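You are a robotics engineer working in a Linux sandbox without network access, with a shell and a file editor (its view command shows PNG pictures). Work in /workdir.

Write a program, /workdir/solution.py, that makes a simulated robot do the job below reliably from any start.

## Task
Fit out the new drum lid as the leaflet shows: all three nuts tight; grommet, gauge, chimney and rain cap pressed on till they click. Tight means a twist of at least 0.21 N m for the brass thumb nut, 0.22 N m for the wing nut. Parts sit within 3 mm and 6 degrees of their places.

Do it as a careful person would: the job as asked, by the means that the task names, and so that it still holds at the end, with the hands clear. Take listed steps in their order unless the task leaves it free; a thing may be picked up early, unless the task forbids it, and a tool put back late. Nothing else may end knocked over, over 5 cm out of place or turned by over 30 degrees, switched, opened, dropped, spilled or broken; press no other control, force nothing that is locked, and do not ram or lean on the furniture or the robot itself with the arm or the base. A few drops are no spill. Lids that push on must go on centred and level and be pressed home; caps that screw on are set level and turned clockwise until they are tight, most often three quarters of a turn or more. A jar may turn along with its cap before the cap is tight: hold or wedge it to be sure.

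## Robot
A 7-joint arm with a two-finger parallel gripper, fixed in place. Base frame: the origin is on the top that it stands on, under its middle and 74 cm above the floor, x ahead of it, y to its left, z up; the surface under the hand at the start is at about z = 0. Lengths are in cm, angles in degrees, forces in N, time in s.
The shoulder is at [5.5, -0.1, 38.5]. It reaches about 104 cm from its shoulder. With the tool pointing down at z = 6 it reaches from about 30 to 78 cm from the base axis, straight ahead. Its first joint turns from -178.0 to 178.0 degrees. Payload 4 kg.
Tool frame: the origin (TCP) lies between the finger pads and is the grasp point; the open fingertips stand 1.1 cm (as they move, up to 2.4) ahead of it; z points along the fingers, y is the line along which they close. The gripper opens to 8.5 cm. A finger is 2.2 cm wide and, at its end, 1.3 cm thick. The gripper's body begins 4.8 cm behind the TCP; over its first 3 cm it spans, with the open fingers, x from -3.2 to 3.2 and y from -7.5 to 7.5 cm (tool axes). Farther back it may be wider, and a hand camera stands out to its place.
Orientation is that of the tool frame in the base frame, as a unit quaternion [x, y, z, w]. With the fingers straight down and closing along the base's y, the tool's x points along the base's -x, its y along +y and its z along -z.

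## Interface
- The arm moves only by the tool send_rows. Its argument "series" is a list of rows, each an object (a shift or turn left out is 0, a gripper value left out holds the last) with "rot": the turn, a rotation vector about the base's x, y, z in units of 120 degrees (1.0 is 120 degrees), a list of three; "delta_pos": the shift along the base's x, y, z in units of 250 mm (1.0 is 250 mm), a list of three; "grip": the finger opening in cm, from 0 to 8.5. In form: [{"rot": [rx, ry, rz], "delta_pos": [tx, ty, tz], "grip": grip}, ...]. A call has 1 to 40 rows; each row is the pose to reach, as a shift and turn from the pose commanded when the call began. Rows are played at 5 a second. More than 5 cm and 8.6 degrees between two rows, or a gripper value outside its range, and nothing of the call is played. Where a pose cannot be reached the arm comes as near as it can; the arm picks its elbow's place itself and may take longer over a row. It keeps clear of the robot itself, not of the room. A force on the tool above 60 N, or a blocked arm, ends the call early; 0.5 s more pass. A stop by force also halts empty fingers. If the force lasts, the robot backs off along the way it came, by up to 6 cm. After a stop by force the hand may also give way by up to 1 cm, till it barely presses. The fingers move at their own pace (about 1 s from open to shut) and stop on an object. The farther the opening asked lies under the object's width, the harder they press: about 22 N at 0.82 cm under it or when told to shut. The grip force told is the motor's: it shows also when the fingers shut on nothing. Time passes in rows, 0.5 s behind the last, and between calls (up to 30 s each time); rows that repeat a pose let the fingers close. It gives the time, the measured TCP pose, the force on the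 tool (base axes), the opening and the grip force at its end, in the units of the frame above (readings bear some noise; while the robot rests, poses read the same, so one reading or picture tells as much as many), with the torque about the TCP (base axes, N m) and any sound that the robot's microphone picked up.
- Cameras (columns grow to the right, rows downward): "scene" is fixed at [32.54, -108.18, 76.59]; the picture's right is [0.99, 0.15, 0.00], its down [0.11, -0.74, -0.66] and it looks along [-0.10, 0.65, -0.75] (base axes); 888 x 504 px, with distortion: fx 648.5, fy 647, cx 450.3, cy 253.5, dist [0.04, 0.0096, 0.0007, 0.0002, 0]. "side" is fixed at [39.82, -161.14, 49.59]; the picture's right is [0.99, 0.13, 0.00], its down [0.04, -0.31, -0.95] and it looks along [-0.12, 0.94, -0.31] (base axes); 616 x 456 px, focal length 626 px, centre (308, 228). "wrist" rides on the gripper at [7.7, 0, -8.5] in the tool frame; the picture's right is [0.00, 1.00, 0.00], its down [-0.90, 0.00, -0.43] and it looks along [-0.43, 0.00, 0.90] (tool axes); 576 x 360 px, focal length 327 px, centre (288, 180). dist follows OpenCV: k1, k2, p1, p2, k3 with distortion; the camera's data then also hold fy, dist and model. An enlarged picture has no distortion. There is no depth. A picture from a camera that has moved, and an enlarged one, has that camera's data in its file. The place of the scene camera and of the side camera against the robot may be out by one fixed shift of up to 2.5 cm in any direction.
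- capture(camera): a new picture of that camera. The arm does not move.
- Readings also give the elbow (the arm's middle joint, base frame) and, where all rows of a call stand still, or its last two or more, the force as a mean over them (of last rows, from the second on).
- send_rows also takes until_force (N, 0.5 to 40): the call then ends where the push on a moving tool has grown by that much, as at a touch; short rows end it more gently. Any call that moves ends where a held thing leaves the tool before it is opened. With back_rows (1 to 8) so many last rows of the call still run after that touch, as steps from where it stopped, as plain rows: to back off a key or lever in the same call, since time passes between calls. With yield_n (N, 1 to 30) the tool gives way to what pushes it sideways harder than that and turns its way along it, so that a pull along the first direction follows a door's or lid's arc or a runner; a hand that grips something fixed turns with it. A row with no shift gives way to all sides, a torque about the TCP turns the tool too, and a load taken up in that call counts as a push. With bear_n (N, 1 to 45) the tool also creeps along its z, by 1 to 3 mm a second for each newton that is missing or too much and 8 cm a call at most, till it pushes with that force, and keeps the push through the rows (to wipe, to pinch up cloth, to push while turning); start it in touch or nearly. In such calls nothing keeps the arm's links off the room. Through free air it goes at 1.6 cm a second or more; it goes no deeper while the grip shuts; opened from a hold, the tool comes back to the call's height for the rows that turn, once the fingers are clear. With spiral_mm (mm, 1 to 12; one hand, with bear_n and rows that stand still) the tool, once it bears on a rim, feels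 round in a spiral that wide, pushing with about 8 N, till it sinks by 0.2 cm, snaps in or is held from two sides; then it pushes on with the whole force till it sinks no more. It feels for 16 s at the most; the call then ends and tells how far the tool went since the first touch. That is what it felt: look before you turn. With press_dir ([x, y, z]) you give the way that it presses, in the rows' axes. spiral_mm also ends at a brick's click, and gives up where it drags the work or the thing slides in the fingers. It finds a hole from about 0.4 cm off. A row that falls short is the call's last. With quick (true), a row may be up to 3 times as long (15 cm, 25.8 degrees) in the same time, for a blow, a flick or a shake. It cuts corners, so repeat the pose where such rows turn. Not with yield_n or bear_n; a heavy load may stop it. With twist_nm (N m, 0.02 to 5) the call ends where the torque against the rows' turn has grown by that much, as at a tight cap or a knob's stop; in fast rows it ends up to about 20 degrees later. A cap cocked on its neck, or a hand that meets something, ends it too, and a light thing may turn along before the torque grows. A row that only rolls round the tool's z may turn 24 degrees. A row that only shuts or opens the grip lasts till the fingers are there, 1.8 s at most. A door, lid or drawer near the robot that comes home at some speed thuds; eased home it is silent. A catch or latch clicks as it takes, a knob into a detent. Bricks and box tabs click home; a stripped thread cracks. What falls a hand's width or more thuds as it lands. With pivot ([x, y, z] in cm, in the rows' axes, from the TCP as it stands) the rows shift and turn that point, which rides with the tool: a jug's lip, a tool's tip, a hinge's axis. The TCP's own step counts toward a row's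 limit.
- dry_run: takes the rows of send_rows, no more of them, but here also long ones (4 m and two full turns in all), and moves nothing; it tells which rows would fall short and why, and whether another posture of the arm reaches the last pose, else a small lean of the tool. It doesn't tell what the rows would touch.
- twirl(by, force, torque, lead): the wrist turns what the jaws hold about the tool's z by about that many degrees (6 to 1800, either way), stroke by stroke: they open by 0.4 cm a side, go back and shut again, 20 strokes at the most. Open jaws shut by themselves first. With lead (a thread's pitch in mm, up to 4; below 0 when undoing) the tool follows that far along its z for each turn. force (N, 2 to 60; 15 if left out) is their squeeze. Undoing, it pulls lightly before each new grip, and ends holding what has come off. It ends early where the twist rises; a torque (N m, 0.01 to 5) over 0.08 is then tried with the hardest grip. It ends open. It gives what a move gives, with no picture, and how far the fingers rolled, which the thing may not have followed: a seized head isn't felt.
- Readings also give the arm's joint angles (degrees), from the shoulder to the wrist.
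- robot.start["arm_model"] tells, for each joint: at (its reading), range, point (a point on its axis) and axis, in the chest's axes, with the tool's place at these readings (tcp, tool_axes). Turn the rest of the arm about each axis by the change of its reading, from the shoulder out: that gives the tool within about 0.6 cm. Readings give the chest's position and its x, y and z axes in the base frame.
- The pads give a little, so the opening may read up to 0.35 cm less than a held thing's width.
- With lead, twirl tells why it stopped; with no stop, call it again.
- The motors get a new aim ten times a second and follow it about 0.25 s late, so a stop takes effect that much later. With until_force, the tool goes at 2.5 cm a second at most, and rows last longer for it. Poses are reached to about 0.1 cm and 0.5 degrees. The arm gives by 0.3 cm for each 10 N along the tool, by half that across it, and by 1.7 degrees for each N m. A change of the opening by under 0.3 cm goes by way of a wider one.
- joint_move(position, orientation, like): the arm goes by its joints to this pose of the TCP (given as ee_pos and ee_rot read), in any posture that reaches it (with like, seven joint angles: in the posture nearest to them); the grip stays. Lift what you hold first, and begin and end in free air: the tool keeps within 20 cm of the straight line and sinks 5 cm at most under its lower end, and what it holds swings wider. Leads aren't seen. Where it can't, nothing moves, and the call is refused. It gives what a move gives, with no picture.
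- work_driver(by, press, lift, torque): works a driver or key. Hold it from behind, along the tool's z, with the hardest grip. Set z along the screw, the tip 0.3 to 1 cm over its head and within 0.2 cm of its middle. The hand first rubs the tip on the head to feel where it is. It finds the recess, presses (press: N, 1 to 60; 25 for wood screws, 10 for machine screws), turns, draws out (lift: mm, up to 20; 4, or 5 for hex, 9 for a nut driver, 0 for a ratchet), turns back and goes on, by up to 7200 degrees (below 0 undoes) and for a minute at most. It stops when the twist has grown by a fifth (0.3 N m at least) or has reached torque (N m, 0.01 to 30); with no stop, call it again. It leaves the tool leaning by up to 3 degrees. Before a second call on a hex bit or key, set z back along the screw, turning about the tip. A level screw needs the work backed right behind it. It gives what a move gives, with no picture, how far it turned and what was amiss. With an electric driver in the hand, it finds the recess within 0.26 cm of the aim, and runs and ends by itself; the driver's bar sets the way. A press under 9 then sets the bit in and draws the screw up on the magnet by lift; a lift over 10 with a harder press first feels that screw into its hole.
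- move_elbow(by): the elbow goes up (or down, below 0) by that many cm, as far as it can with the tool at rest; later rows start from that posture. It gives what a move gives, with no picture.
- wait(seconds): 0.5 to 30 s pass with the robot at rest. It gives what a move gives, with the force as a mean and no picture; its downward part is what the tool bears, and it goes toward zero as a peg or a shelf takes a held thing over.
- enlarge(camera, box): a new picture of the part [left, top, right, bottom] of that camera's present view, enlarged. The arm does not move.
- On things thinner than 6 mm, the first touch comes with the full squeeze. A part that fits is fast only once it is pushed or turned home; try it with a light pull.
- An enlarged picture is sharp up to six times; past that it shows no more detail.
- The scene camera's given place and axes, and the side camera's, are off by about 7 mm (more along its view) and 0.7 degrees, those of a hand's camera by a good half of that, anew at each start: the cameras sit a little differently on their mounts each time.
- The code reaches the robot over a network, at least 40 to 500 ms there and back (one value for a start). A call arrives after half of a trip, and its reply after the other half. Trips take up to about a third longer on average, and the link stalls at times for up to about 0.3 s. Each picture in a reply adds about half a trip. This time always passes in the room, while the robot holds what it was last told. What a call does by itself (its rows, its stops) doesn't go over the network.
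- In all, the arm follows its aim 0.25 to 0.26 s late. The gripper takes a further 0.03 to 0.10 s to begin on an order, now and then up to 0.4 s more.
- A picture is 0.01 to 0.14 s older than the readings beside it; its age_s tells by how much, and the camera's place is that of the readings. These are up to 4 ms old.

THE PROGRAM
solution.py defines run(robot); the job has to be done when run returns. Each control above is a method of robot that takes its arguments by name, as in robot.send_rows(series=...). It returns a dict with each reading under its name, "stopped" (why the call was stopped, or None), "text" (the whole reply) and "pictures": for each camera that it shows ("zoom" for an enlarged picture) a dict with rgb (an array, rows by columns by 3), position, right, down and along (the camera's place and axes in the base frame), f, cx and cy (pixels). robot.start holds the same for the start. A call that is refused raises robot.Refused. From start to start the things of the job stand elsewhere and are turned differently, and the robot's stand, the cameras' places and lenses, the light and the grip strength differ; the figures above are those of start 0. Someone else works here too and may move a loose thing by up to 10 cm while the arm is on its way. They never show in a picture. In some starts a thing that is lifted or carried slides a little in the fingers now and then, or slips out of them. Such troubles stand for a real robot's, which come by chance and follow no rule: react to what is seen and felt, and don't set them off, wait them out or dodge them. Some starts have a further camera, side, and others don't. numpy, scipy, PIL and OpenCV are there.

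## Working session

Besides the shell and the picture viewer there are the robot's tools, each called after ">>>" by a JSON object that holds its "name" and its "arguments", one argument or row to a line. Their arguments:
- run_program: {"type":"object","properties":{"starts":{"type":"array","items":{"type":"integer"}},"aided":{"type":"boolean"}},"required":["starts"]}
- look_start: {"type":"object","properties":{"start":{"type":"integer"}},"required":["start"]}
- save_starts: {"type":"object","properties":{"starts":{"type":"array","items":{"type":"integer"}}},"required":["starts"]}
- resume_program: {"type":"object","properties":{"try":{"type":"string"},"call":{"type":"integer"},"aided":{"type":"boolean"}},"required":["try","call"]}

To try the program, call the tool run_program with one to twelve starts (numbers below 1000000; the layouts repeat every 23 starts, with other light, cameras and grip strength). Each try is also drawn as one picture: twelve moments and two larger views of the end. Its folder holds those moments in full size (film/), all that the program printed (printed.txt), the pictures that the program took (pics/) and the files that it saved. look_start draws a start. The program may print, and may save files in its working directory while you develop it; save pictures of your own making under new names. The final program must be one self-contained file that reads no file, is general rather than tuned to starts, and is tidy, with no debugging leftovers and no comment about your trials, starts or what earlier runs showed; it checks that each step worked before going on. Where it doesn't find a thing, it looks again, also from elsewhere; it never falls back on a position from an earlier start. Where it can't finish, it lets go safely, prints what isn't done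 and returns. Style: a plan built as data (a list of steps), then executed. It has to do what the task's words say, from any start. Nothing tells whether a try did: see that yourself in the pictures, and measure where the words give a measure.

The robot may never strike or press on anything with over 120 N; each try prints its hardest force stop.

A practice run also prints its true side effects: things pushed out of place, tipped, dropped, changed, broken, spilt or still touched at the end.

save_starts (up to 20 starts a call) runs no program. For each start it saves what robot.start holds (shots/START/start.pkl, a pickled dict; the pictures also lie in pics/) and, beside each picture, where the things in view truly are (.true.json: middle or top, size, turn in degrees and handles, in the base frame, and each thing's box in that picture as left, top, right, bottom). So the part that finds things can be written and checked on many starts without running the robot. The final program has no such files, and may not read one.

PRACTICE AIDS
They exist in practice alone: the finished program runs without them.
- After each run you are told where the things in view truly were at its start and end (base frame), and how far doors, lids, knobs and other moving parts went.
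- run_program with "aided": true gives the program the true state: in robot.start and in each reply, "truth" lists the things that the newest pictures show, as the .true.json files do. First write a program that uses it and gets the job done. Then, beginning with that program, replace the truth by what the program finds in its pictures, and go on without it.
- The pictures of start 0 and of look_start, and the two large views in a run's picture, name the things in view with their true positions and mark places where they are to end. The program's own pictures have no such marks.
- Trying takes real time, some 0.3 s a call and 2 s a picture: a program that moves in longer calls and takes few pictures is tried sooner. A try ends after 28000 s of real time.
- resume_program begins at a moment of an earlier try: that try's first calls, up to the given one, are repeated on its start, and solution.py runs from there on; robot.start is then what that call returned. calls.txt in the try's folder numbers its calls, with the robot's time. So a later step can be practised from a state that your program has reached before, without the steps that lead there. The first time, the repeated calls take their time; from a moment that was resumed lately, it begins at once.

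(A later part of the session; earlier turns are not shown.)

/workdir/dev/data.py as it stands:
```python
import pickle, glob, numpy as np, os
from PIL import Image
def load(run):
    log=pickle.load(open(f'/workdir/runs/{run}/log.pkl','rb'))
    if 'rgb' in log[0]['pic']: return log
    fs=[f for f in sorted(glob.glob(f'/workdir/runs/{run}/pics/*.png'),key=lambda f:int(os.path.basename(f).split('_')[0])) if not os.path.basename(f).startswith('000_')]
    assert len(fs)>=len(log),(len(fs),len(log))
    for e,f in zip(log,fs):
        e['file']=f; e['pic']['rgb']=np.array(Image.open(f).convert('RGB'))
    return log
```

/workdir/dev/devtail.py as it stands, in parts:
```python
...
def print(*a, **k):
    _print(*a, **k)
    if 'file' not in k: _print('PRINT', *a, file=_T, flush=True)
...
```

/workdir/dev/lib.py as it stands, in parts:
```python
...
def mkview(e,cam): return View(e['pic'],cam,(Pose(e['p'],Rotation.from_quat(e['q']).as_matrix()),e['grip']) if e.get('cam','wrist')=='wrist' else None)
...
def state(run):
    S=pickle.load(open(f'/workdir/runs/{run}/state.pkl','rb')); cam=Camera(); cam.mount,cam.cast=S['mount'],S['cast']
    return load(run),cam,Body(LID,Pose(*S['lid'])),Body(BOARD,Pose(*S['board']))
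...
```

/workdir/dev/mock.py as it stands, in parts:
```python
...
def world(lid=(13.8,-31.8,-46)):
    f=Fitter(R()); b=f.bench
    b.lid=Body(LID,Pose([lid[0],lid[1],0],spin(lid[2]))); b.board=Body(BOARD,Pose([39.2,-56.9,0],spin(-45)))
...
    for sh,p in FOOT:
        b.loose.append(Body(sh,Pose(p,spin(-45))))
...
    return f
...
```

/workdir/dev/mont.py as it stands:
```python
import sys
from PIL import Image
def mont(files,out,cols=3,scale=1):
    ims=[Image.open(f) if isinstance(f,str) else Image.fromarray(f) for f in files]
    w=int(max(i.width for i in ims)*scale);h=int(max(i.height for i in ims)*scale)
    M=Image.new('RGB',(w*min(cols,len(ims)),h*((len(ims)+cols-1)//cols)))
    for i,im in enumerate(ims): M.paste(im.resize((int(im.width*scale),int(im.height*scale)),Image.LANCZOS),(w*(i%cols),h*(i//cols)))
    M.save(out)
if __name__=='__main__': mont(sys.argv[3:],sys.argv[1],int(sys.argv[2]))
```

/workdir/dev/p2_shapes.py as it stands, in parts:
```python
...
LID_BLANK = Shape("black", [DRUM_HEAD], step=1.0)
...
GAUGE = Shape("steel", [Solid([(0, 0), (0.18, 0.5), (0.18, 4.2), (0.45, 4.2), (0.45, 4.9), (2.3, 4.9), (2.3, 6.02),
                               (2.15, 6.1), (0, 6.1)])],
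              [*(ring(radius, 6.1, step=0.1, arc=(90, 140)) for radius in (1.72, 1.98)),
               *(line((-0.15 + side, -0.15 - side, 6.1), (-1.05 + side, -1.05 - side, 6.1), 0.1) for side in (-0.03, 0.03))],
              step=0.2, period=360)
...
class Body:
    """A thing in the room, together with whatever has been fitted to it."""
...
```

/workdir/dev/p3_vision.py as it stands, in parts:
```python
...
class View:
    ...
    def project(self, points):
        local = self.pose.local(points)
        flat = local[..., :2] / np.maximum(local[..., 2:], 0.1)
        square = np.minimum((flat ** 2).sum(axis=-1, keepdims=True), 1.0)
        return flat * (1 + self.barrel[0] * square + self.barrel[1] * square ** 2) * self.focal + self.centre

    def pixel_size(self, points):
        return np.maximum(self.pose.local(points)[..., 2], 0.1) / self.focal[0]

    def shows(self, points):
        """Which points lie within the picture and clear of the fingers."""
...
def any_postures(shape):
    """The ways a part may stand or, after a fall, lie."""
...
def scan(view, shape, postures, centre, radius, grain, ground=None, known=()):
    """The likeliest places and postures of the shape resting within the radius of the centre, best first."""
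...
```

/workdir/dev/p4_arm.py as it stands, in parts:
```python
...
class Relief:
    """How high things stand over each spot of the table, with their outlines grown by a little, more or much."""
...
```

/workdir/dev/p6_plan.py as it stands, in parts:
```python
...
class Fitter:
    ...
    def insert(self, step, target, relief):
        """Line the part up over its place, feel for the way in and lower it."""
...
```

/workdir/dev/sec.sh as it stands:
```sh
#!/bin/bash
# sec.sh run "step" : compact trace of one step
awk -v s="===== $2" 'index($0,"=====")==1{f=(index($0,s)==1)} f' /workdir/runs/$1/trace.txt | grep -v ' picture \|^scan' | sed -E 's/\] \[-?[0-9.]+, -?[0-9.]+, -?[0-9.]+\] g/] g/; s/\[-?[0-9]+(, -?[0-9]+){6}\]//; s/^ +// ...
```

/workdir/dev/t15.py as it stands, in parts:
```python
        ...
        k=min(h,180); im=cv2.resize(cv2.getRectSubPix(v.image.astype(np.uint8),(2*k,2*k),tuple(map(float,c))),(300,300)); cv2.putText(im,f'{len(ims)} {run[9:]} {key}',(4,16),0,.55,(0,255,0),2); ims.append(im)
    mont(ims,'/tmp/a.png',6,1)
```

```bash
cd /workdir/runs; echo "22N presses:"; grep -l 'until=22.0' 0[12]*/trace.txt; echo pops; for d in 01[3-9]_start* 02[0-2]_start*; do [ -f $d/trace.txt ] && awk -v d=$d '/^=====/{s=$2" "$3} / pop /{print d, s, $1, $2, $3, $4}' $d/trace.txt; done | head -40
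for r in 022_start57 022_start54; do echo == $r; /workdir/dev/sec.sh $r "wing nut" 200 | grep -B0 -A0 '^best [ps]\|PRINT\|^refine wing \[0.2\| g [0-9.]* [34][0-9]\.[0-9] *$' | uniq | sed -E 's/pick \[.*target/target/; s/moved \[[^]]*\] \[[^]]*\]//; s/^refine wing \[0.2, 0.2, 0.2\]/  at/' | awk '/^[0-9]+ send/{if(p)next; p=1} !/^[0-9]+ send/{p=0} {print}' | tail -n +$([ $r = 022_start57 ] && echo 21 || echo 4) | head -42; done
```

```text
22N presses:
019_start3/trace.txt
020_start11/trace.txt
022_start47/trace.txt
022_start48/trace.txt
022_start49/trace.txt
pops
013_start3 rain cap 645 send 13 until=4.0
013_start7 rain cap 687 send 17 until=24.0
014_start0 grommet t 46 send 22 until=36.0
014_start0 gauge t 91 send 22 until=36.0
014_start0 rain cap 195 send 9 until=4.0
020_start6 chimney t 403 send 2 t
022_start48 chimney t 792 send 2 t
022_start73 grommet t 940 send 2 t
== 022_start57
576 send 2 [7.27, -38.43, 7.96] F [-2.29, -1.32, 4.6] g 0.0 35.5   
--
PRINT wing nut: the fingers missed the part; trying again
--
best square lean 96 slants 15/6 w 3.80 hand [-0.   -2.21  1.97] cost 6.90 target [ 35.42 -57.15   1.72] tilt 90 yaw 117 [0.4s]
--
  at q 0.49  [ 10.21 -38.56   5.91] tilt 110.7 yaw 156.3 | true-est [-0.13 -0.08 -0.02] tilt 111 yaw -23.0
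--
588 send 2 [8.79, -41.45, 7.76] F [-1.72, -1.02, 4.94] g 0.81 44.8   
--
PRINT wing nut: the fingers missed the part; trying again
--
best pinch lean 93 slants 0/3 w 3.16 hand [-0.46 -1.78  0.52] cost 12.25 target [ 35.42 -57.15   1.73] tilt 90 yaw 100 [1.3s]
best pinch lean 93 slants 0/3 w 3.16 hand [-0.46 -1.78  0.52] cost 12.25 target [ 35.42 -57.15   1.73] tilt 90 yaw 100 [1.5s]
--
  at q 0.56  [ 11.17 -39.01   5.61] tilt 93.3 yaw 148.5 | true-est [-0.15 -0.06 -0.05] tilt 90 yaw -48.0
--
600 send 2 [11.39, -40.07, 7.19] F [0.72, -0.63, 1.09] g 3.15 44.7   
--
best pinch lean 43 slants 48/43 w 3.72 hand [-0.38  1.55  2.55] cost 15.23 target [ 30.87 -52.71   0.99] tilt 0 yaw 102 [0.6s]
--
  at q 0.50  [ 35.35 -57.11   1.69] tilt 91.5 yaw -45.1 | true-est [-0.08 -0.06  0.04] tilt 90 yaw -61.0
--
618 send 2 [33.05, -58.49, 3.65] F [-0.47, 0.24, 1.26] g 3.65 44.8   
--
PRINT wing nut: the part slipped out of the fingers; trying again
--
best pinch lean 81 slants 12/49 w 3.69 hand [-0.54  1.64  1.97] cost 9.68 target [ 32.5  -59.31   1.36] tilt 32 yaw 97 [0.5s]
--
  at q 0.49  [ 35.99 -54.69   1.7 ] tilt 92.8 yaw -155.9 | true-est [-0.06 -0.    0.06] tilt 90 yaw -174.0
--
640 send 2 [35.84, -52.77, 3.63] F [0.27, 0.36, 5.89] g 1.4 44.6   
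--
PRINT wing nut: the fingers missed the part; trying again
--
best square lean 114 slants 8/24 w 3.80 hand [0.   1.8  0.65] cost 3.72 target [ 31.17 -52.96   1.72] tilt 90 yaw -65 [0.3s]
--
  at q 0.48  [ 35.47 -56.82   2.27] tilt 119.9 yaw -11.8 | true-est [-0.1   0.03 -0.02] tilt 118 yaw 164.0
--
660 send 2 [35.26, -58.24, 3.59] F [-0.04, 0.52, 1.77] g 3.78 45.0   
--
best pinch lean 44 slants 48/44 w 3.71 hand [-0.43 -1.61  2.65] cost 14.18 target [ 38.02 -69.65   0.99] tilt 0 yaw 175 [1.0s
== 022_start54
--
292 send 2 [36.72, -72.3, 3.63] F [-0.11, -0.07, 0.28] g 1.46 32.4   
--
PRINT wing nut: dropped on purpose; trying again
--
best pinch lean 41 slants 48/41 w 3.67 hand [ 0.52 -1.44  2.73] cost 14.74 target [ 37.86 -72.36   1.  ] tilt 0 yaw 139 [0.9s
best pinch lean 41 slants 48/41 w 3.67 hand [ 0.52 -1.44  2.73] cost 14.74 target [ 37.86 -72.36   1.  ] tilt 0 yaw 139 [1.1s
--
  at q 0.50  [ 10.55 -40.65   5.52] tilt 89.5 yaw 161.8 | true-est [-0.1  -0.06  0.07] tilt 91 yaw 3.0
--
PRINT wing nut: the fingers missed the part; trying again
--
best pinch lean 95 slants 0/5 w 3.16 hand [0.37 1.9  0.42] cost 12.70 target [ 33.22 -57.75   1.81] tilt 90 yaw -85 [1.8s]
best pinch lean 95 slants 0/5 w 3.16 hand [0.37 1.9  0.42] cost 12.70 target [ 33.22 -57.75   1.81] tilt 90 yaw -85 [1.7s]
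--
  at q 0.50  [ 11.76 -39.45   5.58] tilt 95.4 yaw -18.9 | true-est [-0.08 -0.09  0.02] tilt 90 yaw -37.0
--
347 send 2 [12.19, -40.44, 7.74] F [0.29, 0.92, 6.01] g 1.83 32.4   
--
best pinch lean 62 slants 36/42 w 3.74 hand [-0.43  1.92  1.99] cost 14.19 target [ 27.62 -54.53   1.24] tilt 20 yaw -81 [1.1
--
PRINT wing nut: the part is no longer where it was; trying again
--
best pinch lean 80 slants 12/48 w 3.71 hand [-0.51  1.69  1.99] cost 12.59 target [ 27.82 -54.46   1.37] tilt 32 yaw -85 [0.5
best pinch lean 80 slants 12/48 w 3.71 hand [-0.51  1.69  1.99] cost 12.59 target [ 27.82 -54.46   1.37] tilt 32 yaw -85 [0.7
--
  at q 0.48  [ 33.02 -58.18   1.71] tilt 92.3 yaw -40.7 | true-est [-0.09 -0.12  0.03] tilt 90 yaw -57.0
--
PRINT wing nut: the fingers missed the part; trying again
--
best pinch lean 69 slants 24/49 w 3.65 hand [-0.58  1.52  1.64] cost 12.32 target [ 28.34 -54.82   1.24] tilt 20 yaw 92 [1.1s]
best pinch lean 69 slants 24/49 w 3.65 hand [-0.58  1.52  1.64] cost 12.32 target [ 28.34 -54.82   1.24] tilt 20 yaw 92 [1.0s]
--
  at q 0.48  [ 34.36 -58.07   1.83] tilt 93.1 yaw -84.4 | true-est [-0.1  -0.   -0.07] tilt 90 yaw -103.0
--
382 send 2 [32.85, -57.73, 3.77] F [-0.24, -0.14, 2.2] g 1.4 33.0   
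--
PRINT wing nut: the fingers missed the part; trying again
--
best pinch lean 91 slants 0/1 w 2.19 hand [-1.25 -1.45  1.07] cost 8.33 target [ 26.97 -54.39   1.76] tilt 90 yaw -50 [0.7s]
best pinch lean 91 slants 0/1 w 2.19 hand [-1.25 -1.45  1.07] cost 8.33 target [ 26.97 -54.39   1.76] tilt 90 yaw -50 [0.6s]
--
```

```bash
cd /workdir/dev; export OMP_NUM_THREADS=1; mkdir -p bak/022; cp p*.py devtail.py bak/022/; cat mock.py | head -40; cat > /tmp/prof.py <<'E'
import sys; sys.path.insert(0,'/workdir/dev')
from lib import *
import cProfile,pstats
L,cam,lid,board,loose=world('022_start47',load('022_start47')[130],'gauge')
v=mkview(L[130],cam); ground=Relief([Body(LID_BLANK,lid.pose),board])
pr=cProfile.Profile(); pr.enable()
r=scan(v,GAUGE,any_postures(GAUGE),np.array([37,-57,1.]),14,0.1,ground,[lid,*loose])
pr.disable(); pstats.Stats(pr).sort_stats('cumtime').print_stats(16)
E
python3 /tmp/prof.py | cut -c1-130 | tail -26
```

```text
from lib import *
class R:
    start=pickle.load(open('/workdir/shots/0/start.pkl','rb'))
FOOT=[(SPACER,(28.3,-53.7,1)),(SPACER,(31.8,-57.3,1)),(BAR,(28.6,-63.3,2)),(THUMB_NUT,(36.4,-61.9,1)),(THUMB_NUT,(41,-66.5,1)),(DISC,(36.1,-49.5,2.2)),(WASHER,(42.4,-55.9,2)),(WING_NUT,(37.5,-72.1,1)),(GROMMET,(48.1,-60.8,1.4)),(GAUGE,(53.7,-55.2,1.4)),(CHIMNEY,(41.4,-42.8,1)),(RAIN_CAP,(47.4,-48.8,1))]
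def world(lid=(13.8,-31.8,-46)):
    f=Fitter(R()); b=f.bench
    b.lid=Body(LID,Pose([lid[0],lid[1],0],spin(lid[2]))); b.board=Body(BOARD,Pose([39.2,-56.9,0],spin(-45)))
    lf=Body(LEAFLET,Pose([44.4,-21.4,0],spin(-41))); b.leaflet=lf; b.leaflet_margin=.4
    for sh,p in FOOT:
        b.loose.append(Body(sh,Pose(p,spin(-45))))
        if sh in HOLDERS: b.holders.append(Body(HOLDERS[sh],Pose(p,spin(-45))))
    return f
def choose(f,part,step):
    pl=Planner(f.bench,part,[]); turns=[(0.0,a) for a in range(0,360,step.period or 15)]
    if part.shape is GAUGE: turns=[(6.0*bool(a),a) for _,a in turns]
    return pl,pl.direct(f.goal(step),turns,0.05 if step.fastening=="press" else .35)
def show(f,c):
    if not c: return None
    g,t=c; return f'lean {g.lean} head {g.heading:.0f} w {g.grip.width} tips {g.hand(UP*fingertip(g.grip.width))[2]:.2f} cost {g.cost:.1f} pick {np.array(f.arm.posture(g.pose@g.hand)).round(0)} place {np.array(f.arm.posture(t@g.hand)).round(0)} tilt {t.tilt:.0f} yaw {t.yaw:.0f}'
if __name__=='__main__':
    f=world(); print(f.arm.links,f.arm.shoulder,f.arm.eye.place,f.arm.eye.axes)
    for p,yaw,lean in (((13.89,-35.11,26.62),-140,15),((15.43,-34.67,26.76),0,15),((53.63,-55.23,8.49),-90,0),((32.09,-52.48,30.33),-55,22)): print(np.array(f.arm.posture(Pose(p,tool_axes(yaw,lean)))))
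    for step in PLAN:
        pass
        part=[p for p in f.bench.loose if p.shape is step.shape][0]; t0=time.time()
        pl,c=choose(f,part,step); print(step.name,show(f,c),round(time.time()-t0,1))
        for nm,pt in (('part',part.middle),('goal',f.goal(step)(part.shape.middle))):
            s=f.bench.stances(pt,max(22,1.8*part.shape.size),pl.relief,CLOSE_UP,0); print('     look',nm,s[0].place,round(slant(s[0])),np.array(f.arm.posture(s[0])).round(0))
        f.bench.loose.remove(part); part.pose=Pose([*step.spot,step.seat]); f.bench.lid.fitted.append(part)
         4351053 function calls in 78.052 seconds

   Ordered by: cumulative time
   List reduced from 179 to 16 due to restriction <16>

   ncalls  tottime  percall  cumtime  percall filename:lineno(function)
        1    0.061    0.061   78.048   78.048 p3_vision:229(scan)
     4901    0.644    0.000   77.047    0.016 p3_vision:150(slide)
     4901   57.424    0.012   57.424    0.012 {matchTemplate}
     4901    0.359    0.000   16.789    0.003 p3_vision:137(stencil)
     4901    0.407    0.000   14.960    0.003 p2_shapes:198(outline)
     4901    2.776    0.001    7.623    0.002 p2_shapes:86(hides)
     4901    0.054    0.000    5.709    0.001 p2_shapes:99(outline)
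    43323    0.028    0.000    5.512    0.000 p2_shapes:100(<genexpr>)
     4901    0.995    0.000    5.484    0.001 p2_shapes:59(limbs)
     4901    1.469    0.000    3.762    0.001 p2_shapes:33(contains)
    38422    0.874    0.000    3.635    0.000 p2_shapes:3(line)
   125646    0.234    0.000    1.821    0.000 p1_geometry:33(length)
    24658    1.373    0.000    1.388    0.000 p1_geometry:102(local)
   174701    1.256    0.000    1.256    0.000 {method 'reduce' of 'numpy.ufunc' objects}
    53125    0.348    0.000    1.158    0.000 p1_geometry:37(unit)
```

```bash
cd /workdir/runs; for r in 022_start48 022_start49; do echo == $r; grep -B5 -A3 'until=22.0' $r/trace.txt | sed -E 's/\] \[-?[0-9.]+, -?[0-9.]+, -?[0-9.]+\] g/] g/; s/\[-?[0-9]+(, -?[0-9]+){6}\]//; s/^ +//; s/ t [0-9.]+//' | cut -c1-130 | head -20; done; echo; /workdir/dev/sec.sh 022_start48 chimney 150 | grep -B3 -A2 'pop\|snap\|PRINT' | head -50
```

```text
== 022_start48
621 send 3 [25.67, -33.64, 7.55] F [-0.64, 0.05, -0.21] g 2.41 27.1   
622 send 7 until=4.0 [25.65, -33.64, 7.52] F [-0.4, -0.3, 0.0] g 2.41 26.7   row 3: FORCE by as much as was asked; th
sink left 0.49 of 0.80 [0.0s]
623 send 22 until=8.0 [25.64, -33.61, 7.47] F [-1.1, 0.7, -0.5] g 2.41 26.9   row 6: FORCE by as much as was asked; th
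624 send 22 until=14.0 [25.64, -33.6, 7.03] F [-1.4, -0.9, 1.1] g 2.41 26.6   row 13: FORCE by as much as was asked; t
625 send 22 until=22.0 [25.59, -33.59, 7.1] F [-1.6, -0.3, 2.6] g 2.41 26.7   row 11: FORCE by as much as was asked; t
626 send 7 until=4.0 [25.64, -33.61, 7.45] F [-1.1, -1.5, -1.3] g 2.41 26.6   
627 send 2 [25.72, -33.57, 7.55] F [-0.45, -0.69, -0.37] g 3.84 0.1   
628 send 4 [26.99, -33.65, 9.05] F [0.1, 0.4, 1.0] g 3.84 0.0   
== 022_start49
538 send 3 [24.72, -30.28, 7.0] F [-0.21, -0.5, 0.31] g 2.55 42.3   
539 send 4 until=4.0 [24.72, -30.28, 7.0] F [-0.7, 0.3, 0.5] g 2.55 43.0   row 4: FORCE by as much as was asked; th
sink left -0.04 of 0.80 [0.0s]
540 send 22 until=8.0 [24.76, -30.27, 7.0] F [0.4, -0.5, 1.3] g 2.55 42.3   row 6: FORCE by as much as was asked; th
541 send 22 until=14.0 [24.75, -30.24, 7.09] F [0.8, 1.3, 3.1] g 2.55 42.5   row 8: FORCE by as much as was asked; th
542 send 22 until=22.0 [24.73, -30.28, 7.01] F [-0.5, 0.4, 0.6] g 2.53 43.1   row 11: FORCE by as much as was asked; t
543 send 7 until=4.0 [24.72, -30.28, 7.57] F [0.5, -0.3, 0.0] g 2.53 42.3   
544 send 2 [24.73, -30.26, 7.62] F [-0.01, 0.18, 0.2] g 3.92 0.0   
545 send 4 [26.18, -30.22, 9.13] F [0.1, -0.2, 0.7] g 3.92 0.0   

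750 send 4 [15.81, -25.27, 12.23] F [-0.8, -0.2, -0.4] g 4.28 26.7   
751 send 3 [15.82, -25.32, 11.89] F [-0.3, 1.0, 0.5] g 5.03 0.0   
DROP at [ 15.82 -25.32  11.89]
PRINT chimney: dropped on purpose; trying again
752 send 2 [15.81, -25.32, 11.87] F [0.31, -0.13, -0.14] g 6.44 0.1   
753 send 4 [15.86, -25.64, 13.92] F [1.0, 0.7, -0.4] g 6.44 0.1   
--
761 send 2 [15.77, -25.26, 15.52] F [-0.5, 1.1, -0.4] g 5.85 0.0   
762 send 11 until=5.0 [15.77, -25.25, 11.06] F [0.6, -0.8, -0.6] g 5.85 0.1   
763 send 6 until=2.5 [15.74, -25.31, 10.43] F [-0.1, 0.1, 0.3] g 5.85 0.0   
764 send 2 [15.84, -25.34, 10.48] F [0.48, 0.14, 0.22] g 4.26 26.6  snap 
765 send 8 until=8.0 [15.76, -25.3, 10.43] F [-1.0, -0.6, 0.9] g 4.26 26.4   row 2: FORCE by as much as was asked; th
766 send 2 [15.76, -25.3, 10.43] F [-0.07, -0.04, -0.03] g 5.73 0.1   
767 send 4 [15.72, -25.51, 12.49] F [-0.3, 0.2, -0.3] g 5.73 0.1   
PRINT chimney: the part is stuck; trying again
768 send 2 [15.76, -25.52, 15.61] F [0.0, -0.2, 0.5] g 5.73 0.0   
769 send 10 [12.49, -28.36, 19.45] F [0.15, -0.26, 0.2] g 8.55 0.0   
--
779 send 9 until=8.0 [15.78, -25.26, 10.42] F [0.1, -0.2, 0.4] g 4.39 26.5   row 2: FORCE by as much as was asked; th
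780 send 2 [15.79, -25.26, 10.42] F [0.03, 0.01, -0.06] g 5.86 0.1   
781 send 3 [15.95, -25.5, 12.47] F [0.4, 0.1, 0.1] g 5.86 0.1   
PRINT chimney: the part is stuck; trying again
782 send 2 [15.95, -25.58, 15.62] F [0.5, -0.8, 0.4] g 5.86 0.1   
783 send 10 [20.59, -25.1, 19.52] F [-0.32, 0.05, 0.09] g 8.53 0.1   
--
789 send 2 [15.66, -25.31, 15.5] F [0.1, -0.5, -0.2] g 5.84 0.0   
790 send 11 until=5.0 [15.66, -25.26, 11.02] F [-0.6, 0.8, -0.3] g 5.84 0.1   
791 send 6 until=2.5 [15.66, -25.31, 10.55] F [-0.7, -0.5, -0.7] g 5.84 0.0   
792 send 2 [15.56, -25.36, 10.53] F [0.8, 0.09, 0.02] g 4.26 27.0  pop 
793 send 8 until=8.0 [15.64, -25.31, 13.92] F [0.6, -0.5, -2.0] g 4.26 26.3   
794 send 2 [15.8, -25.29, 14.46] F [-0.2, -1.5, -1.1] g 4.26 26.0   
--
799 send 2 until=4.0 [15.67, -25.24, 11.05] F [0.0, 1.5, -2.1] g 4.26 26.9   
800 send 10 until=4.0 [15.74, -25.29, 10.66] F [-1.2, 0.0, 0.4] g 4.26 26.9   row 7: FORCE by as much as was asked; th
801 send 3 [15.79, -25.29, 10.66] F [-1.42, -0.75, 0.44] g 4.26 26.3   
802 send 6 until=4.0 [15.7, -25.34, 10.56] F [-2.3, -1.3, -1.9] g 4.26 26.8  snap row 4: FORCE by as much as was asked; th
sink left 0.03 of 1.43 [0.0s]
803 send 2 [15.8, -25.3, 10.67] F [-0.53, -0.16, -0.44] g 5.72 0.1   
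```

```bash
cd /workdir/runs; /workdir/dev/sec.sh 022_start54 "rain cap" 170 | grep -v '^[0-9]* send' | head -12;  /workdir/dev/sec.sh 022_start57 "rain cap" 200 | grep -v '^[0-9]* send' | head -22; for s in 51 73; do /workdir/dev/sec.sh 022_start$s "gauge" 200 | grep -v '^[0-9]* send' | sed -n '6,16p'; done
```

```text
===== rain cap call 801
recognise cap q 0.16 [ 47.41 -48.91   1.11] tilt 0.0 yaw 0.0  [0.2s]
pin_down cap 0.71 [ 47.  -49.5   2.9] t0; 0.71 [ 47.  -49.5   2.9] t0; 0.71 [ 47.  -49.5   2.9] t0;  [4.5s]
recognise cap q 0.71 [ 47.04 -49.45   0.93] tilt 0.0 yaw -102.1  [0.2s]
best square lean 8 slants 8/8 w 5.60 hand [0.06 0.   2.75] cost 0.53 pick [ 67.03   6.77  63.58 -46.01] place [ 29.51  12.89  20.1  -21.05] target [ 16.23 -23.66  10.3 ] 
refine cap [0.1, 0.1, 0.1] q 0.67 moved [ 0.01  0.06 -0.17] [0. 0. 0.] [ 47.05 -49.39   0.83] tilt 0.0 yaw -102.1 
refine cap [0.2, 0.2, 0.2] q 0.64 moved [ 0.    0.01 -0.06] [0. 0. 0.] [ 47.05 -49.45   0.94] tilt 0.0 yaw -102.1 
DROP at [ 24.53 -30.64  14.78]
PRINT rain cap: dropped on purpose; trying again
pin_down cap 0.23 [ 39.5 -34.6   2.3] t21; 0.22 [ 39.2 -34.8   3.5] t39; 0.22 [ 39.1 -34.6   3.7] t37;  [5.2s]
pin_down cap 0.16 [ 16.3 -23.7   6.6] t4; 0.14 [ 16.3 -23.7   6.4] t0; 0.09 [ 10.2 -38.1   6. ] t38;  [4.4s]
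recognise cap q 0.06 [ 16.19 -23.61  11.29] tilt 0.0 yaw -44.4  [0.3s]
===== rain cap call 889
recognise cap q 0.76 [ 47.25 -48.71   0.91] tilt 0.0 yaw 0.0 | true-est [-0.05  0.01  0.09] tilt 0 yaw -45.0 [0.3s]
best square lean 8 slants 8/8 w 5.60 hand [-0.02 -0.06  2.75] cost 0.53 pick [ 66.74   7.15  62.61 -49.03] place [ 29.35  14.14  19.69 -22.65] target [ 16.81 -22.99  10.29] tilt 0 yaw -1 [0.9s]
refine cap [0.1, 0.1, 0.1] q 0.73 moved [ 0.06 -0.02 -0.07] [0. 0. 0.] [ 47.32 -48.73   0.93] tilt 0.0 yaw 0.0 | true-est [-0.12  0.03  0.07] tilt 0 yaw -45.0
refine cap [0.2, 0.2, 0.2] q 0.63 moved [ 0.02 -0.01 -0.07] [0. 0. 0.] [ 47.27 -48.71   0.93] tilt 0.0 yaw 0.0 | true-est [-0.07  0.01  0.07] tilt 0 yaw -45.0
DROP at [ 23.38 -28.68  15.36]
PRINT rain cap: dropped on purpose; trying again
pin_down cap 0.08 [ 16.7 -22.6   6.1] t9; 0.08 [ 25.3 -31.1   5.7] t174; 0.07 [ 25.2 -31.    6.9] t0; | true-est [ 22.88 -11.89  -4.11] tilt 158 yaw -136.0 [5.1s]
pin_down cap 0.11 [ 17.2 -23.1   5.6] t18; 0.11 [ 17.1 -22.9   6.1] t20; 0.08 [ 15.8 -21.7   7. ] t39; | true-est [ 22.36 -11.42  -3.63] tilt 158 yaw -136.0 [4.6s]
recognise cap q 0.06 [ 16.74 -22.77  10.8 ] tilt 0.0 yaw -45.6 | true-est [ 22.96 -11.73 -10.8 ] tilt 158 yaw -136.0 [0.3s]
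pin_down cap 0.08 [ 17.2 -24.   10.9] t19; 0.08 [ 16.9 -22.8   7.1] t180; 0.06 [ 17.  -23.5  10. ] t35; | true-est [ 22.47 -10.53  -8.93] tilt 158 yaw -136.0 [6.4s]
recognise cap q 0.09 [ 17.27 -23.3    8.72] tilt 16.7 yaw -102.5 | true-est [ 22.5  -10.63  -8.63] tilt 158 yaw -136.0 [0.3s]
pin_down cap 0.11 [ 16.9 -22.8   6.2] t27; 0.08 [ 16.8 -22.9   5.9] t5; 0.08 [ 16.8 -22.9   5.5] t10; | true-est [ 22.76 -11.85  -4.18] tilt 158 yaw -136.0 [3.8s]
pin_down cap 0.09 [ 17.  -22.9   8.2] t40; 0.08 [ 25.6 -31.5   7.2] t39; 0.08 [ 16.8 -22.5   5.2] t0; | true-est [ 22.74 -11.75  -6.25] tilt 158 yaw -136.0 [6.0s]
pin_down cap 0.49 [ 39.7 -34.6   1.7] t157; 0.46 [ 39.7 -34.6   1.9] t161; 0.42 [ 39.7 -34.9   2.5] t159; | true-est [-0.05 -0.01  0.31] tilt 158 yaw -136.0 [5.6s]
recognise cap q 0.40 [ 40.39 -35.03   3.5 ] tilt 158.6 yaw -26.2 | true-est [-0.08  0.04  0.36] tilt 158 yaw -136.0 [0.3s]
pin_down cap 0.56 [ 39.8 -34.9   1.7] t6; 0.50 [ 39.9 -34.6   1.8] t161; 0.47 [ 39.9 -35.    2. ] t0; | true-est [-0.13  0.28  0.27] tilt 158 yaw -136.0 [5.7s]
recognise cap q 0.56 [ 39.75 -34.61  -0.23] tilt 7.4 yaw -0.1 | true-est [-0.14  0.26  0.25] tilt 158 yaw -136.0 [0.3s]
best square lean 8 slants 14/8 w 5.60 hand [-0.05 -0.11  3.2 ] cost 2.31 pick [ 54.68  13.41  45.57 -53.69] place [ 28.98  17.15  19.53 -28.6 ] target [ 16.81 -22.99  10.29] tilt 0 yaw -1 [1.1s]
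refine cap [0.1, 0.1, 0.1] q 0.28 moved [-0.04  0.04  0.08] [0. 0. 0.] [ 39.71 -34.57  -0.15] tilt 7.4 yaw -0.1 | true-est [-0.1   0.21  0.17] tilt 158 yaw -136.0
refine cap [0.2, 0.2, 0.2] q 0.43 moved [-0.    0.    0.01] [0. 0. 0.] [ 39.75 -34.61  -0.22] tilt 7.4 yaw -0.1 | true-est [-0.14  0.25  0.24] tilt 158 yaw -136.0
refine cap [0.05, 0.03, 0.05] q 0.23 moved [ 0.    0.02 -0.01] [ 0.61 -0.32 -0.  ] [ 16.87 -22.91  13.85] tilt 1.0 yaw -0.8 | true-est [0.05 0.14 0.15] tilt 165 yaw -137.0
DROP at [ 26.58 -34.07  14.9 ]
PRINT gauge: dropped on purpose; trying again
pin_down gauge 0.46 [ 16.7 -23.5   3.2] t0; 0.42 [ 16.2 -23.2   2.8] t0; 0.42 [ 15.4 -22.6   3.6] t34; | true-est [ 26.36 -12.8    0.54] tilt 133 yaw 123.0 [3.4s]
recognise gauge q 0.38 [ 16.8  -23.48   0.02] tilt 0.0 yaw 28.2 | true-est [ 26.3  -12.82   0.63] tilt 133 yaw 123.0 [1.3s]
pin_down gauge 0.34 [ 16.7 -23.4   3. ] t3; 0.34 [ 16.5 -23.    3.4] t13; 0.34 [ 16.3 -23.1   3.3] t13; | true-est [ 26.37 -12.91   0.66] tilt 133 yaw 123.0 [3.8s]
recognise gauge q 0.38 [ 16.8  -23.48   0.02] tilt 0.0 yaw 28.1 | true-est [ 26.3  -12.82   0.63] tilt 133 yaw 123.0 [1.2s]
recognise gauge q 0.27 [ 19.99 -25.73  10.39] tilt 137.3 yaw -34.1 | true-est [ 24.84 -11.71  -4.45] tilt 133 yaw 123.0 [0.1s]
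pin_down gauge 0.34 [ 17.1 -23.3   3.4] t0; 0.33 [ 16.3 -23.7   3.6] t14; 0.33 [ 15.6 -22.7   3.9] t38; | true-est [ 26.02 -13.01   0.27] tilt 133 yaw 123.0 [3.9s]
recognise gauge q 0.40 [ 16.35 -22.68   0.6 ] tilt 10.6 yaw -69.9 | true-est [ 26.35 -13.24   0.11] tilt 133 yaw 123.0 [1.2s]
recognise gauge q 0.07 [ 24.36 -31.2    4.8 ] tilt 11.0 yaw -49.2 | true-est [18.64 -4.53 -4.1 ] tilt 133 yaw 123.0 [0.2s]
pin_down gauge 0.23 [ 25.8 -33.7   7. ] t99; 0.21 [ 25.4 -30.7   6. ] t96; 0.13 [ 25.4 -34.6   8.4] t24; | true-est [17.31 -2.59 -3.27] tilt 133 yaw 123.0 [3.5s]
pin_down gauge 0.42 [ 41.  -43.1   9.3] t166; 0.32 [ 40.9 -42.8   4.4] t0; 0.30 [ 41.6 -43.3   5. ] t18; | true-est [ 12.65 -12.13  -4.78] tilt 0 yaw -45.0 [3.8s]
recognise gauge q 0.18 [ 41.11 -43.49  12.91] tilt 170.5 yaw -136.0 | true-est [ 12.5 -12.2  -5.4] tilt 0 yaw -45.0 [0.2s]
pin_down gauge 0.28 [ 39.6 -43.1   3.7] t31; 0.24 [ 41.3 -43.3   4.2] t13; 0.23 [ 40.9 -41.1   6.5] t37; | true-est [ 14.11 -12.09   0.77] tilt 0 yaw -45.0 [4.2s]
recognise gauge q 0.29 [ 38.49 -43.67   0.97] tilt 27.1 yaw 49.8 | true-est [ 13.94 -12.09   0.81] tilt 0 yaw -45.0 [0.1s]
recognise gauge q 0.31 [ 41.2  -42.62   1.82] tilt 0.0 yaw 6.1 | true-est [ 12.5  -12.58  -0.37] tilt 0 yaw -45.0 [1.1s]
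pin_down gauge 0.30 [ 41.2 -42.7   4.6] t0; 0.28 [ 40.4 -42.5   4.9] t18; 0.28 [ 40.5 -43.1   4.7] t15; | true-est [ 12.49 -12.48  -0.07] tilt 0 yaw -45.0 [4.7s]
recognise gauge q 0.29 [ 41.18 -42.7    1.43] tilt 0.0 yaw 0.3 | true-est [ 12.52 -12.5    0.02] tilt 0 yaw -45.0 [0.2s]
pin_down gauge 0.39 [ 41.8 -42.1   4.6] t13; 0.35 [ 41.3 -42.    4.6] t15; 0.34 [ 42.3 -41.3   4.6] t38; | true-est [ 11.93 -13.08  -0.1 ] tilt 0 yaw -45.0 [4.7s]
pin_down gauge 0.40 [ 41.8 -42.2   4.6] t11; 0.35 [ 41.3 -42.1   4.5] t15; 0.33 [ 15.6 -26.1   3.1] t22; | true-est [ 11.88 -12.99  -0.07] tilt 0 yaw -45.0 [4.0s]
recognise gauge q 0.29 [ 41.29 -42.54   1.46] tilt 0.0 yaw -100.5 | true-est [ 12.41 -12.66  -0.01] tilt 0 yaw -45.0 [0.3s]
pin_down gauge 0.31 [ 41.3 -42.6   4.9] t0; 0.30 [ 41.4 -43.5   4.7] t15; 0.27 [ 41.5 -42.    4.8] t17; | true-est [ 12.45 -12.59  -0.36] tilt 0 yaw -45.0 [4.7s]
```

```bash
cd /workdir/dev; export OMP_NUM_THREADS=1; cat > t27.py <<'E'
# show the pictures of a step in which a true place is in view
from lib import *
ims=[]
for run,step,p,half in [('022_start57','rain cap',(39.7,-34.6,2),5),('022_start54','rain cap',(39.5,-34.6,2.3),7),('022_start51','gauge',(43.1,-36.3,3.7),7),('022_start73','gauge',(47.7,-42,3.7),7)]:
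    L,cam,lid,board=state(run); p=np.array(p); c=[]
    for j,e in enumerate(L):
        if e['tag']==step:
            v=mkview(e,cam)
            if v.shows(p): c.append((j,v))
    print(run,[j for j,_ in c])
    if run[-2:]=='57': c=[x for x in c if x[1].pixel_size(p)<.04]
    if run[-2:] in('73',): c=c[6:]
    for j,v in c[:5]:
        h=int(half/v.pixel_size(p)); im=cv2.resize(cv2.getRectSubPix(v.image.astype(np.uint8),(2*h,2*h),tuple(map(float,v.project(p)))),(300,300),interpolation=cv2.INTER_CUBIC); cv2.putText(im,f'{run[9:]} {j}',(4,16),0,.55,(0,255,0),2); ims.append(im)
    while len(ims)%5: ims.append(np.zeros((300,300,3),np.uint8))
mont(ims,'/tmp/a.png',5,1)
E
python3 t27.py
```

```text
022_start57 [190, 191, 192, 193, 194, 195, 196, 199, 200, 201, 203, 213, 214, 217, 221, 222, 225, 226]
022_start54 [226, 227, 230, 231, 232, 233, 234, 235, 236, 237, 238, 239, 240, 241, 242, 246, 249, 250, 253, 254, 255, 256, 257, 258]
022_start51 [135, 136, 143, 144, 149, 150, 154]
022_start73 [173, 174, 175, 176, 177, 178, 179, 180, 181, 182, 183, 184, 187, 188, 194, 195, 196, 197, 200, 201, 202, 203, 204, 205, 225]
```

View /tmp/a.png

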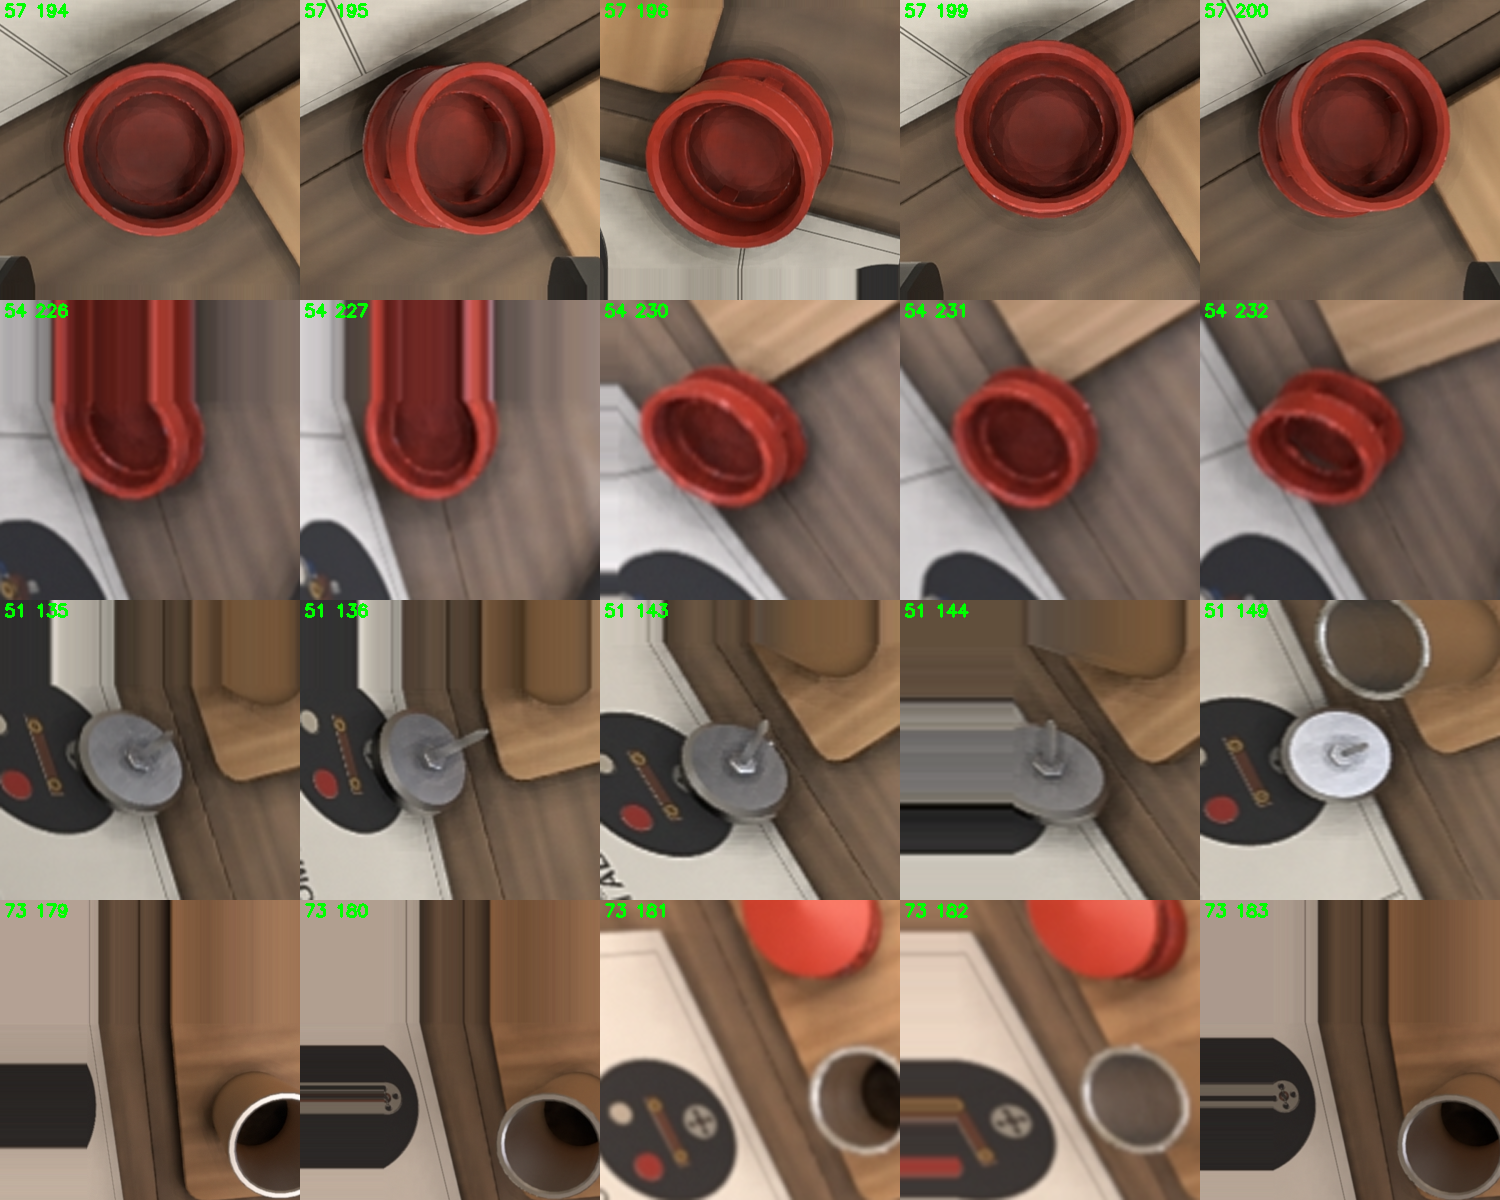

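```bash
cd /workdir/runs; grep -m14 '^pin_down' 022_start73/trace.txt | cut -c1-170; /workdir/dev/sec.sh 022_start73 "gauge" 170 | grep -v '^[0-9]* send' | head -7;  /workdir/dev/sec.sh 022_start73 "gauge" 170 | grep -v '^[0-9]* send' | grep -n -A7 -B2 '^best' | head -40; echo; for d in 022_start*; do echo -n "$d: "; awk '/^=====/{exit} /^pin_down/{printf "%s %s; ", substr($2,1,3), $3}' $d/trace.txt; echo; done
```

```text
pin_down cap 0.72 [ 47.3 -48.7   2.9] t0; 0.09 [ 36.3 -51.1   3.9] t0; | true-est [ 0.09 -0.11  0.09] tilt 0 yaw -45.0 [1.4s]
pin_down handle 0.48 [ 28.6 -63.3   2.7] t0; 0.15 [ 32.7 -67.    1.9] t0; | true-est [-0.03  0.02  0.07] tilt 0 yaw -45.0 [2.0s]
pin_down disc 0.60 [ 36.  -49.5   2.7] t0; 0.04 [ 18.6 -43.2   4.9] t0; | true-est [ 0.13 -0.05  0.2 ] tilt 0 yaw -45.0 [1.4s]
pin_down gauge 0.36 [ 53.6 -55.1   4.5] t0; 0.07 [ 28.7 -39.3   7.2] t0; | true-est [ 0.12 -0.09  0.01] tilt 0 yaw -45.0 [1.2s]
pin_down gauge 0.40 [ 41.2 -42.4   4.4] t0; 0.36 [ 53.6 -55.1   4.5] t0; | true-est [ 12.51 -12.78   0.14] tilt 0 yaw -45.0 [1.2s]
pin_down grommet 0.75 [ 48.  -60.8   2.4] t0; 0.75 [ 48.  -60.8   2.4] t0; | true-est [ 0.08 -0.03  0.05] tilt 0 yaw -45.0 [0.8s]
pin_down thumb 0.63 [ 41.  -66.4   1.8] t0; 0.63 [ 36.3 -61.9   1.9] t0; | true-est [ 0.04 -0.06 -0.04] tilt 0 yaw -45.0 [0.9s]
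pin_down thumb 0.63 [ 36.3 -61.9   1.9] t0; 0.09 [ 27.7 -53.2   0.3] t14; | true-est [ 0.06 -0.04 -0.07] tilt 0 yaw -45.0 [0.9s]
pin_down washer 0.54 [ 42.3 -55.9   2.1] t0; | true-est [ 0.05 -0.04  0.07] tilt 0 yaw -45.0 [0.2s]
pin_down chimney 0.35 [ 53.7 -55.1   4. ] t0; 0.13 [ 54.3 -42.2   4.2] t3; | true-est [-12.3   12.27   0.47] tilt 0 yaw -45.0 [1.1s]
pin_down chimney 0.35 [ 53.7 -55.1   4. ] t0; 0.13 [ 54.2 -42.4   4.6] t4; | true-est [-12.3   12.27   0.48] tilt 0 yaw -45.0 [1.1s]
pin_down wing 0.58 [ 37.5 -72.1   2. ] t0; 0.44 [ 37.5 -72.1   2.1] t0; | true-est [ 0.03 -0.01  0.05] tilt 0 yaw -45.0 [1.2s]
pin_down spacer 0.68 [ 28.2 -53.7   2.1] t0; 0.65 [ 31.7 -57.3   2.1] t0; | true-est [0.13 0.03 0.09] tilt 0 yaw -45.0 [0.8s]
pin_down spacer 0.65 [ 31.7 -57.3   2.1] t0; 0.22 [ 54.6 -43.7   1.6] t5; | true-est [ 0.07 -0.03  0.07] tilt 0 yaw -45.0 [0.8s]
===== gauge call 946
recognise gauge q 0.31 [ 42.13 -41.78   1.82] tilt 12.0 yaw 0.4 | true-est [ 12.05 -13.    -0.3 ] tilt 0 yaw -45.0 [1.4s]
pin_down gauge 0.31 [ 41.5 -42.6   5. ] t6; 0.30 [ 41.  -43.1   4.8] t11; 0.28 [ 41.4 -43.5   4.8] t15; | true-est [ 12.16 -12.65  -0.48] tilt 0 yaw -45.0 [5.4s]
recognise gauge q 0.31 [ 41.99 -42.16   1.88] tilt 8.7 yaw 3.2 | true-est [ 12.1  -12.81  -0.4 ] tilt 0 yaw -45.0 [1.4s]
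pin_down gauge 0.36 [ 41.2 -42.6   5.1] t0; 0.34 [ 40.7 -43.1   5.1] t16; 0.30 [ 41.7 -43.3   5. ] t18; | true-est [ 12.49 -12.55  -0.55] tilt 0 yaw -45.0 [3.9s]
pin_down gauge 0.42 [ 41.  -43.1   9.3] t166; 0.32 [ 40.9 -42.8   4.4] t0; 0.30 [ 41.6 -43.3   5. ] t18; | true-est [ 12.65 -12.13  -4.78] tilt 0 yaw -45.0 [3.8s]
recognise gauge q 0.18 [ 41.11 -43.49  12.91] tilt 170.5 yaw -136.0 | true-est [ 12.5 -12.2  -5.4] tilt 0 yaw -45.0 [0.2s]
25-recognise gauge q 0.44 [ 53.64 -55.16  12.34] tilt 180.0 yaw -146.2 | true-est [ 0.06 -0.04 -4.79] tilt 0 yaw -45.0 [1.6s]
26-recognise gauge q 0.74 [ 53.66 -55.16   1.44] tilt 0.0 yaw -44.9 | true-est [ 0.04 -0.04  0.01] tilt 0 yaw -45.0 [1.2s]
27:best square lean 4 slants 4/4 w 4.60 hand [-0.1  -0.03  6.94] cost 0.64 pick [70.28  1.47 67.   20.27] place [34.18 16.03  8.9  53.53] target [ 24.18 -31.65   1.5 ] tilt 
28-refine gauge [0.1, 0.1, 0.1] q 0.66 moved [ 0.01 -0.   -0.03] [0. 0. 0.] [ 53.67 -55.16   1.41] tilt 0.0 yaw -44.9 | true-est [ 0.03 -0.04  0.04] tilt 0 yaw -45.0
29-refine gauge [0.2, 0.2, 0.2] q 0.64 moved [ 0.    0.   -0.02] [-0.    0.    0.18] [ 53.66 -55.16   1.42] tilt 0.0 yaw -44.7 | true-est [ 0.04 -0.04  0.03] tilt 0 yaw -45.
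30-DROP at [ 43.1 -46.6  14.3]
31-PRINT gauge: dropped on purpose; trying again
32-pin_down gauge 0.33 [ 47.1 -42.5   4.4] t180; 0.33 [ 38.9 -41.5   4.8] t0; 0.32 [ 47.9 -41.3   3.5] t140; | true-est [ 0.55  0.49 -0.66] tilt 158 yaw 56.0 [4.5s]
33-pin_down gauge 0.34 [ 47.1 -42.7   3.8] t178; 0.33 [ 38.9 -41.5   4.8] t0; 0.31 [ 47.3 -42.1   2.9] t180; | true-est [ 0.58  0.75 -0.13] tilt 158 yaw 56.0 [3.8s]
34-recognise gauge q 0.33 [ 47.13 -43.14   6.6 ] tilt 175.0 yaw -143.7 | true-est [0.64 0.89 0.14] tilt 158 yaw 56.0 [1.2s]

022_start46: cap 0.70; han 0.54; dis 0.62; gau 0.35; gau 0.35; gro 0.72; thu 0.66; thu 0.65; was 0.54; chi 0.31; chi 0.31; win 0.43; win 0.58; spa 0.67; spa 0.64; 
022_start47: cap 0.80; han 0.74; dis 0.78; gau 0.54; gro 0.83; thu 0.73; thu 0.73; was 0.76; chi 0.72; win 0.73; spa 0.84; spa 0.81; 
022_start48: cap 0.67; han 0.46; dis 0.60; gau 0.35; gau 0.35; gro 0.69; thu 0.61; thu 0.61; was 0.54; chi 0.12; chi 0.51; win 0.53; spa 0.63; spa 0.62; 
022_start49: cap 0.76; han 0.64; dis 0.69; gau 0.46; gro 0.78; thu 0.70; thu 0.69; was 0.72; chi 0.13; chi 0.73; win 0.71; spa 0.75; spa 0.74; 
022_start50: cap 0.80; han 0.71; dis 0.75; gau 0.50; gro 0.82; thu 0.74; thu 0.69; was 0.78; chi 0.19; chi 0.69; win 0.69; spa 0.82; spa 0.80; 
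022_start51: cap 0.75; han 0.68; dis 0.71; gau 0.48; gro 0.79; thu 0.68; thu 0.68; was 0.79; chi 0.24; chi 0.68; win 0.65; spa 0.76; spa 0.73; 
022_start52: cap 0.67; han 0.52; dis 0.61; gau 0.38; gau 0.38; gro 0.67; thu 0.62; thu 0.62; was 0.53; chi 0.12; chi 0.14; win 0.60; spa 0.68; spa 0.62; 
022_start53: cap 0.80; han 0.74; dis 0.74; gau 0.52; gro 0.85; thu 0.74; thu 0.73; was 0.73; chi 0.16; chi 0.72; win 0.73; spa 0.82; spa 0.80; 
022_start54: cap 0.72; han 0.50; dis 0.65; gau 0.39; gau 0.38; gro 0.77; thu 0.66; thu 0.64; was 0.65; chi 0.16; chi 0.65; win 0.66; spa 0.71; spa 0.71; 
022_start55: cap 0.81; han 0.75; dis 0.76; gau 0.54; gro 0.79; thu 0.74; thu 0.73; was 0.82; chi 0.73; win 0.72; spa 0.79; spa 0.74; 
022_start57: cap 0.74; han 0.61; dis 0.66; gau 0.42; gau 0.42; gro 0.75; thu 0.66; thu 0.63; was 0.70; chi 0.61; win 0.62; spa 0.67; spa 0.65; 
022_start73: cap 0.72; han 0.48; dis 0.60; gau 0.36; gau 0.40; gro 0.75; thu 0.63; thu 0.63; was 0.54; chi 0.35; chi 0.35; win 0.58; spa 0.68; spa 0.65; 
```

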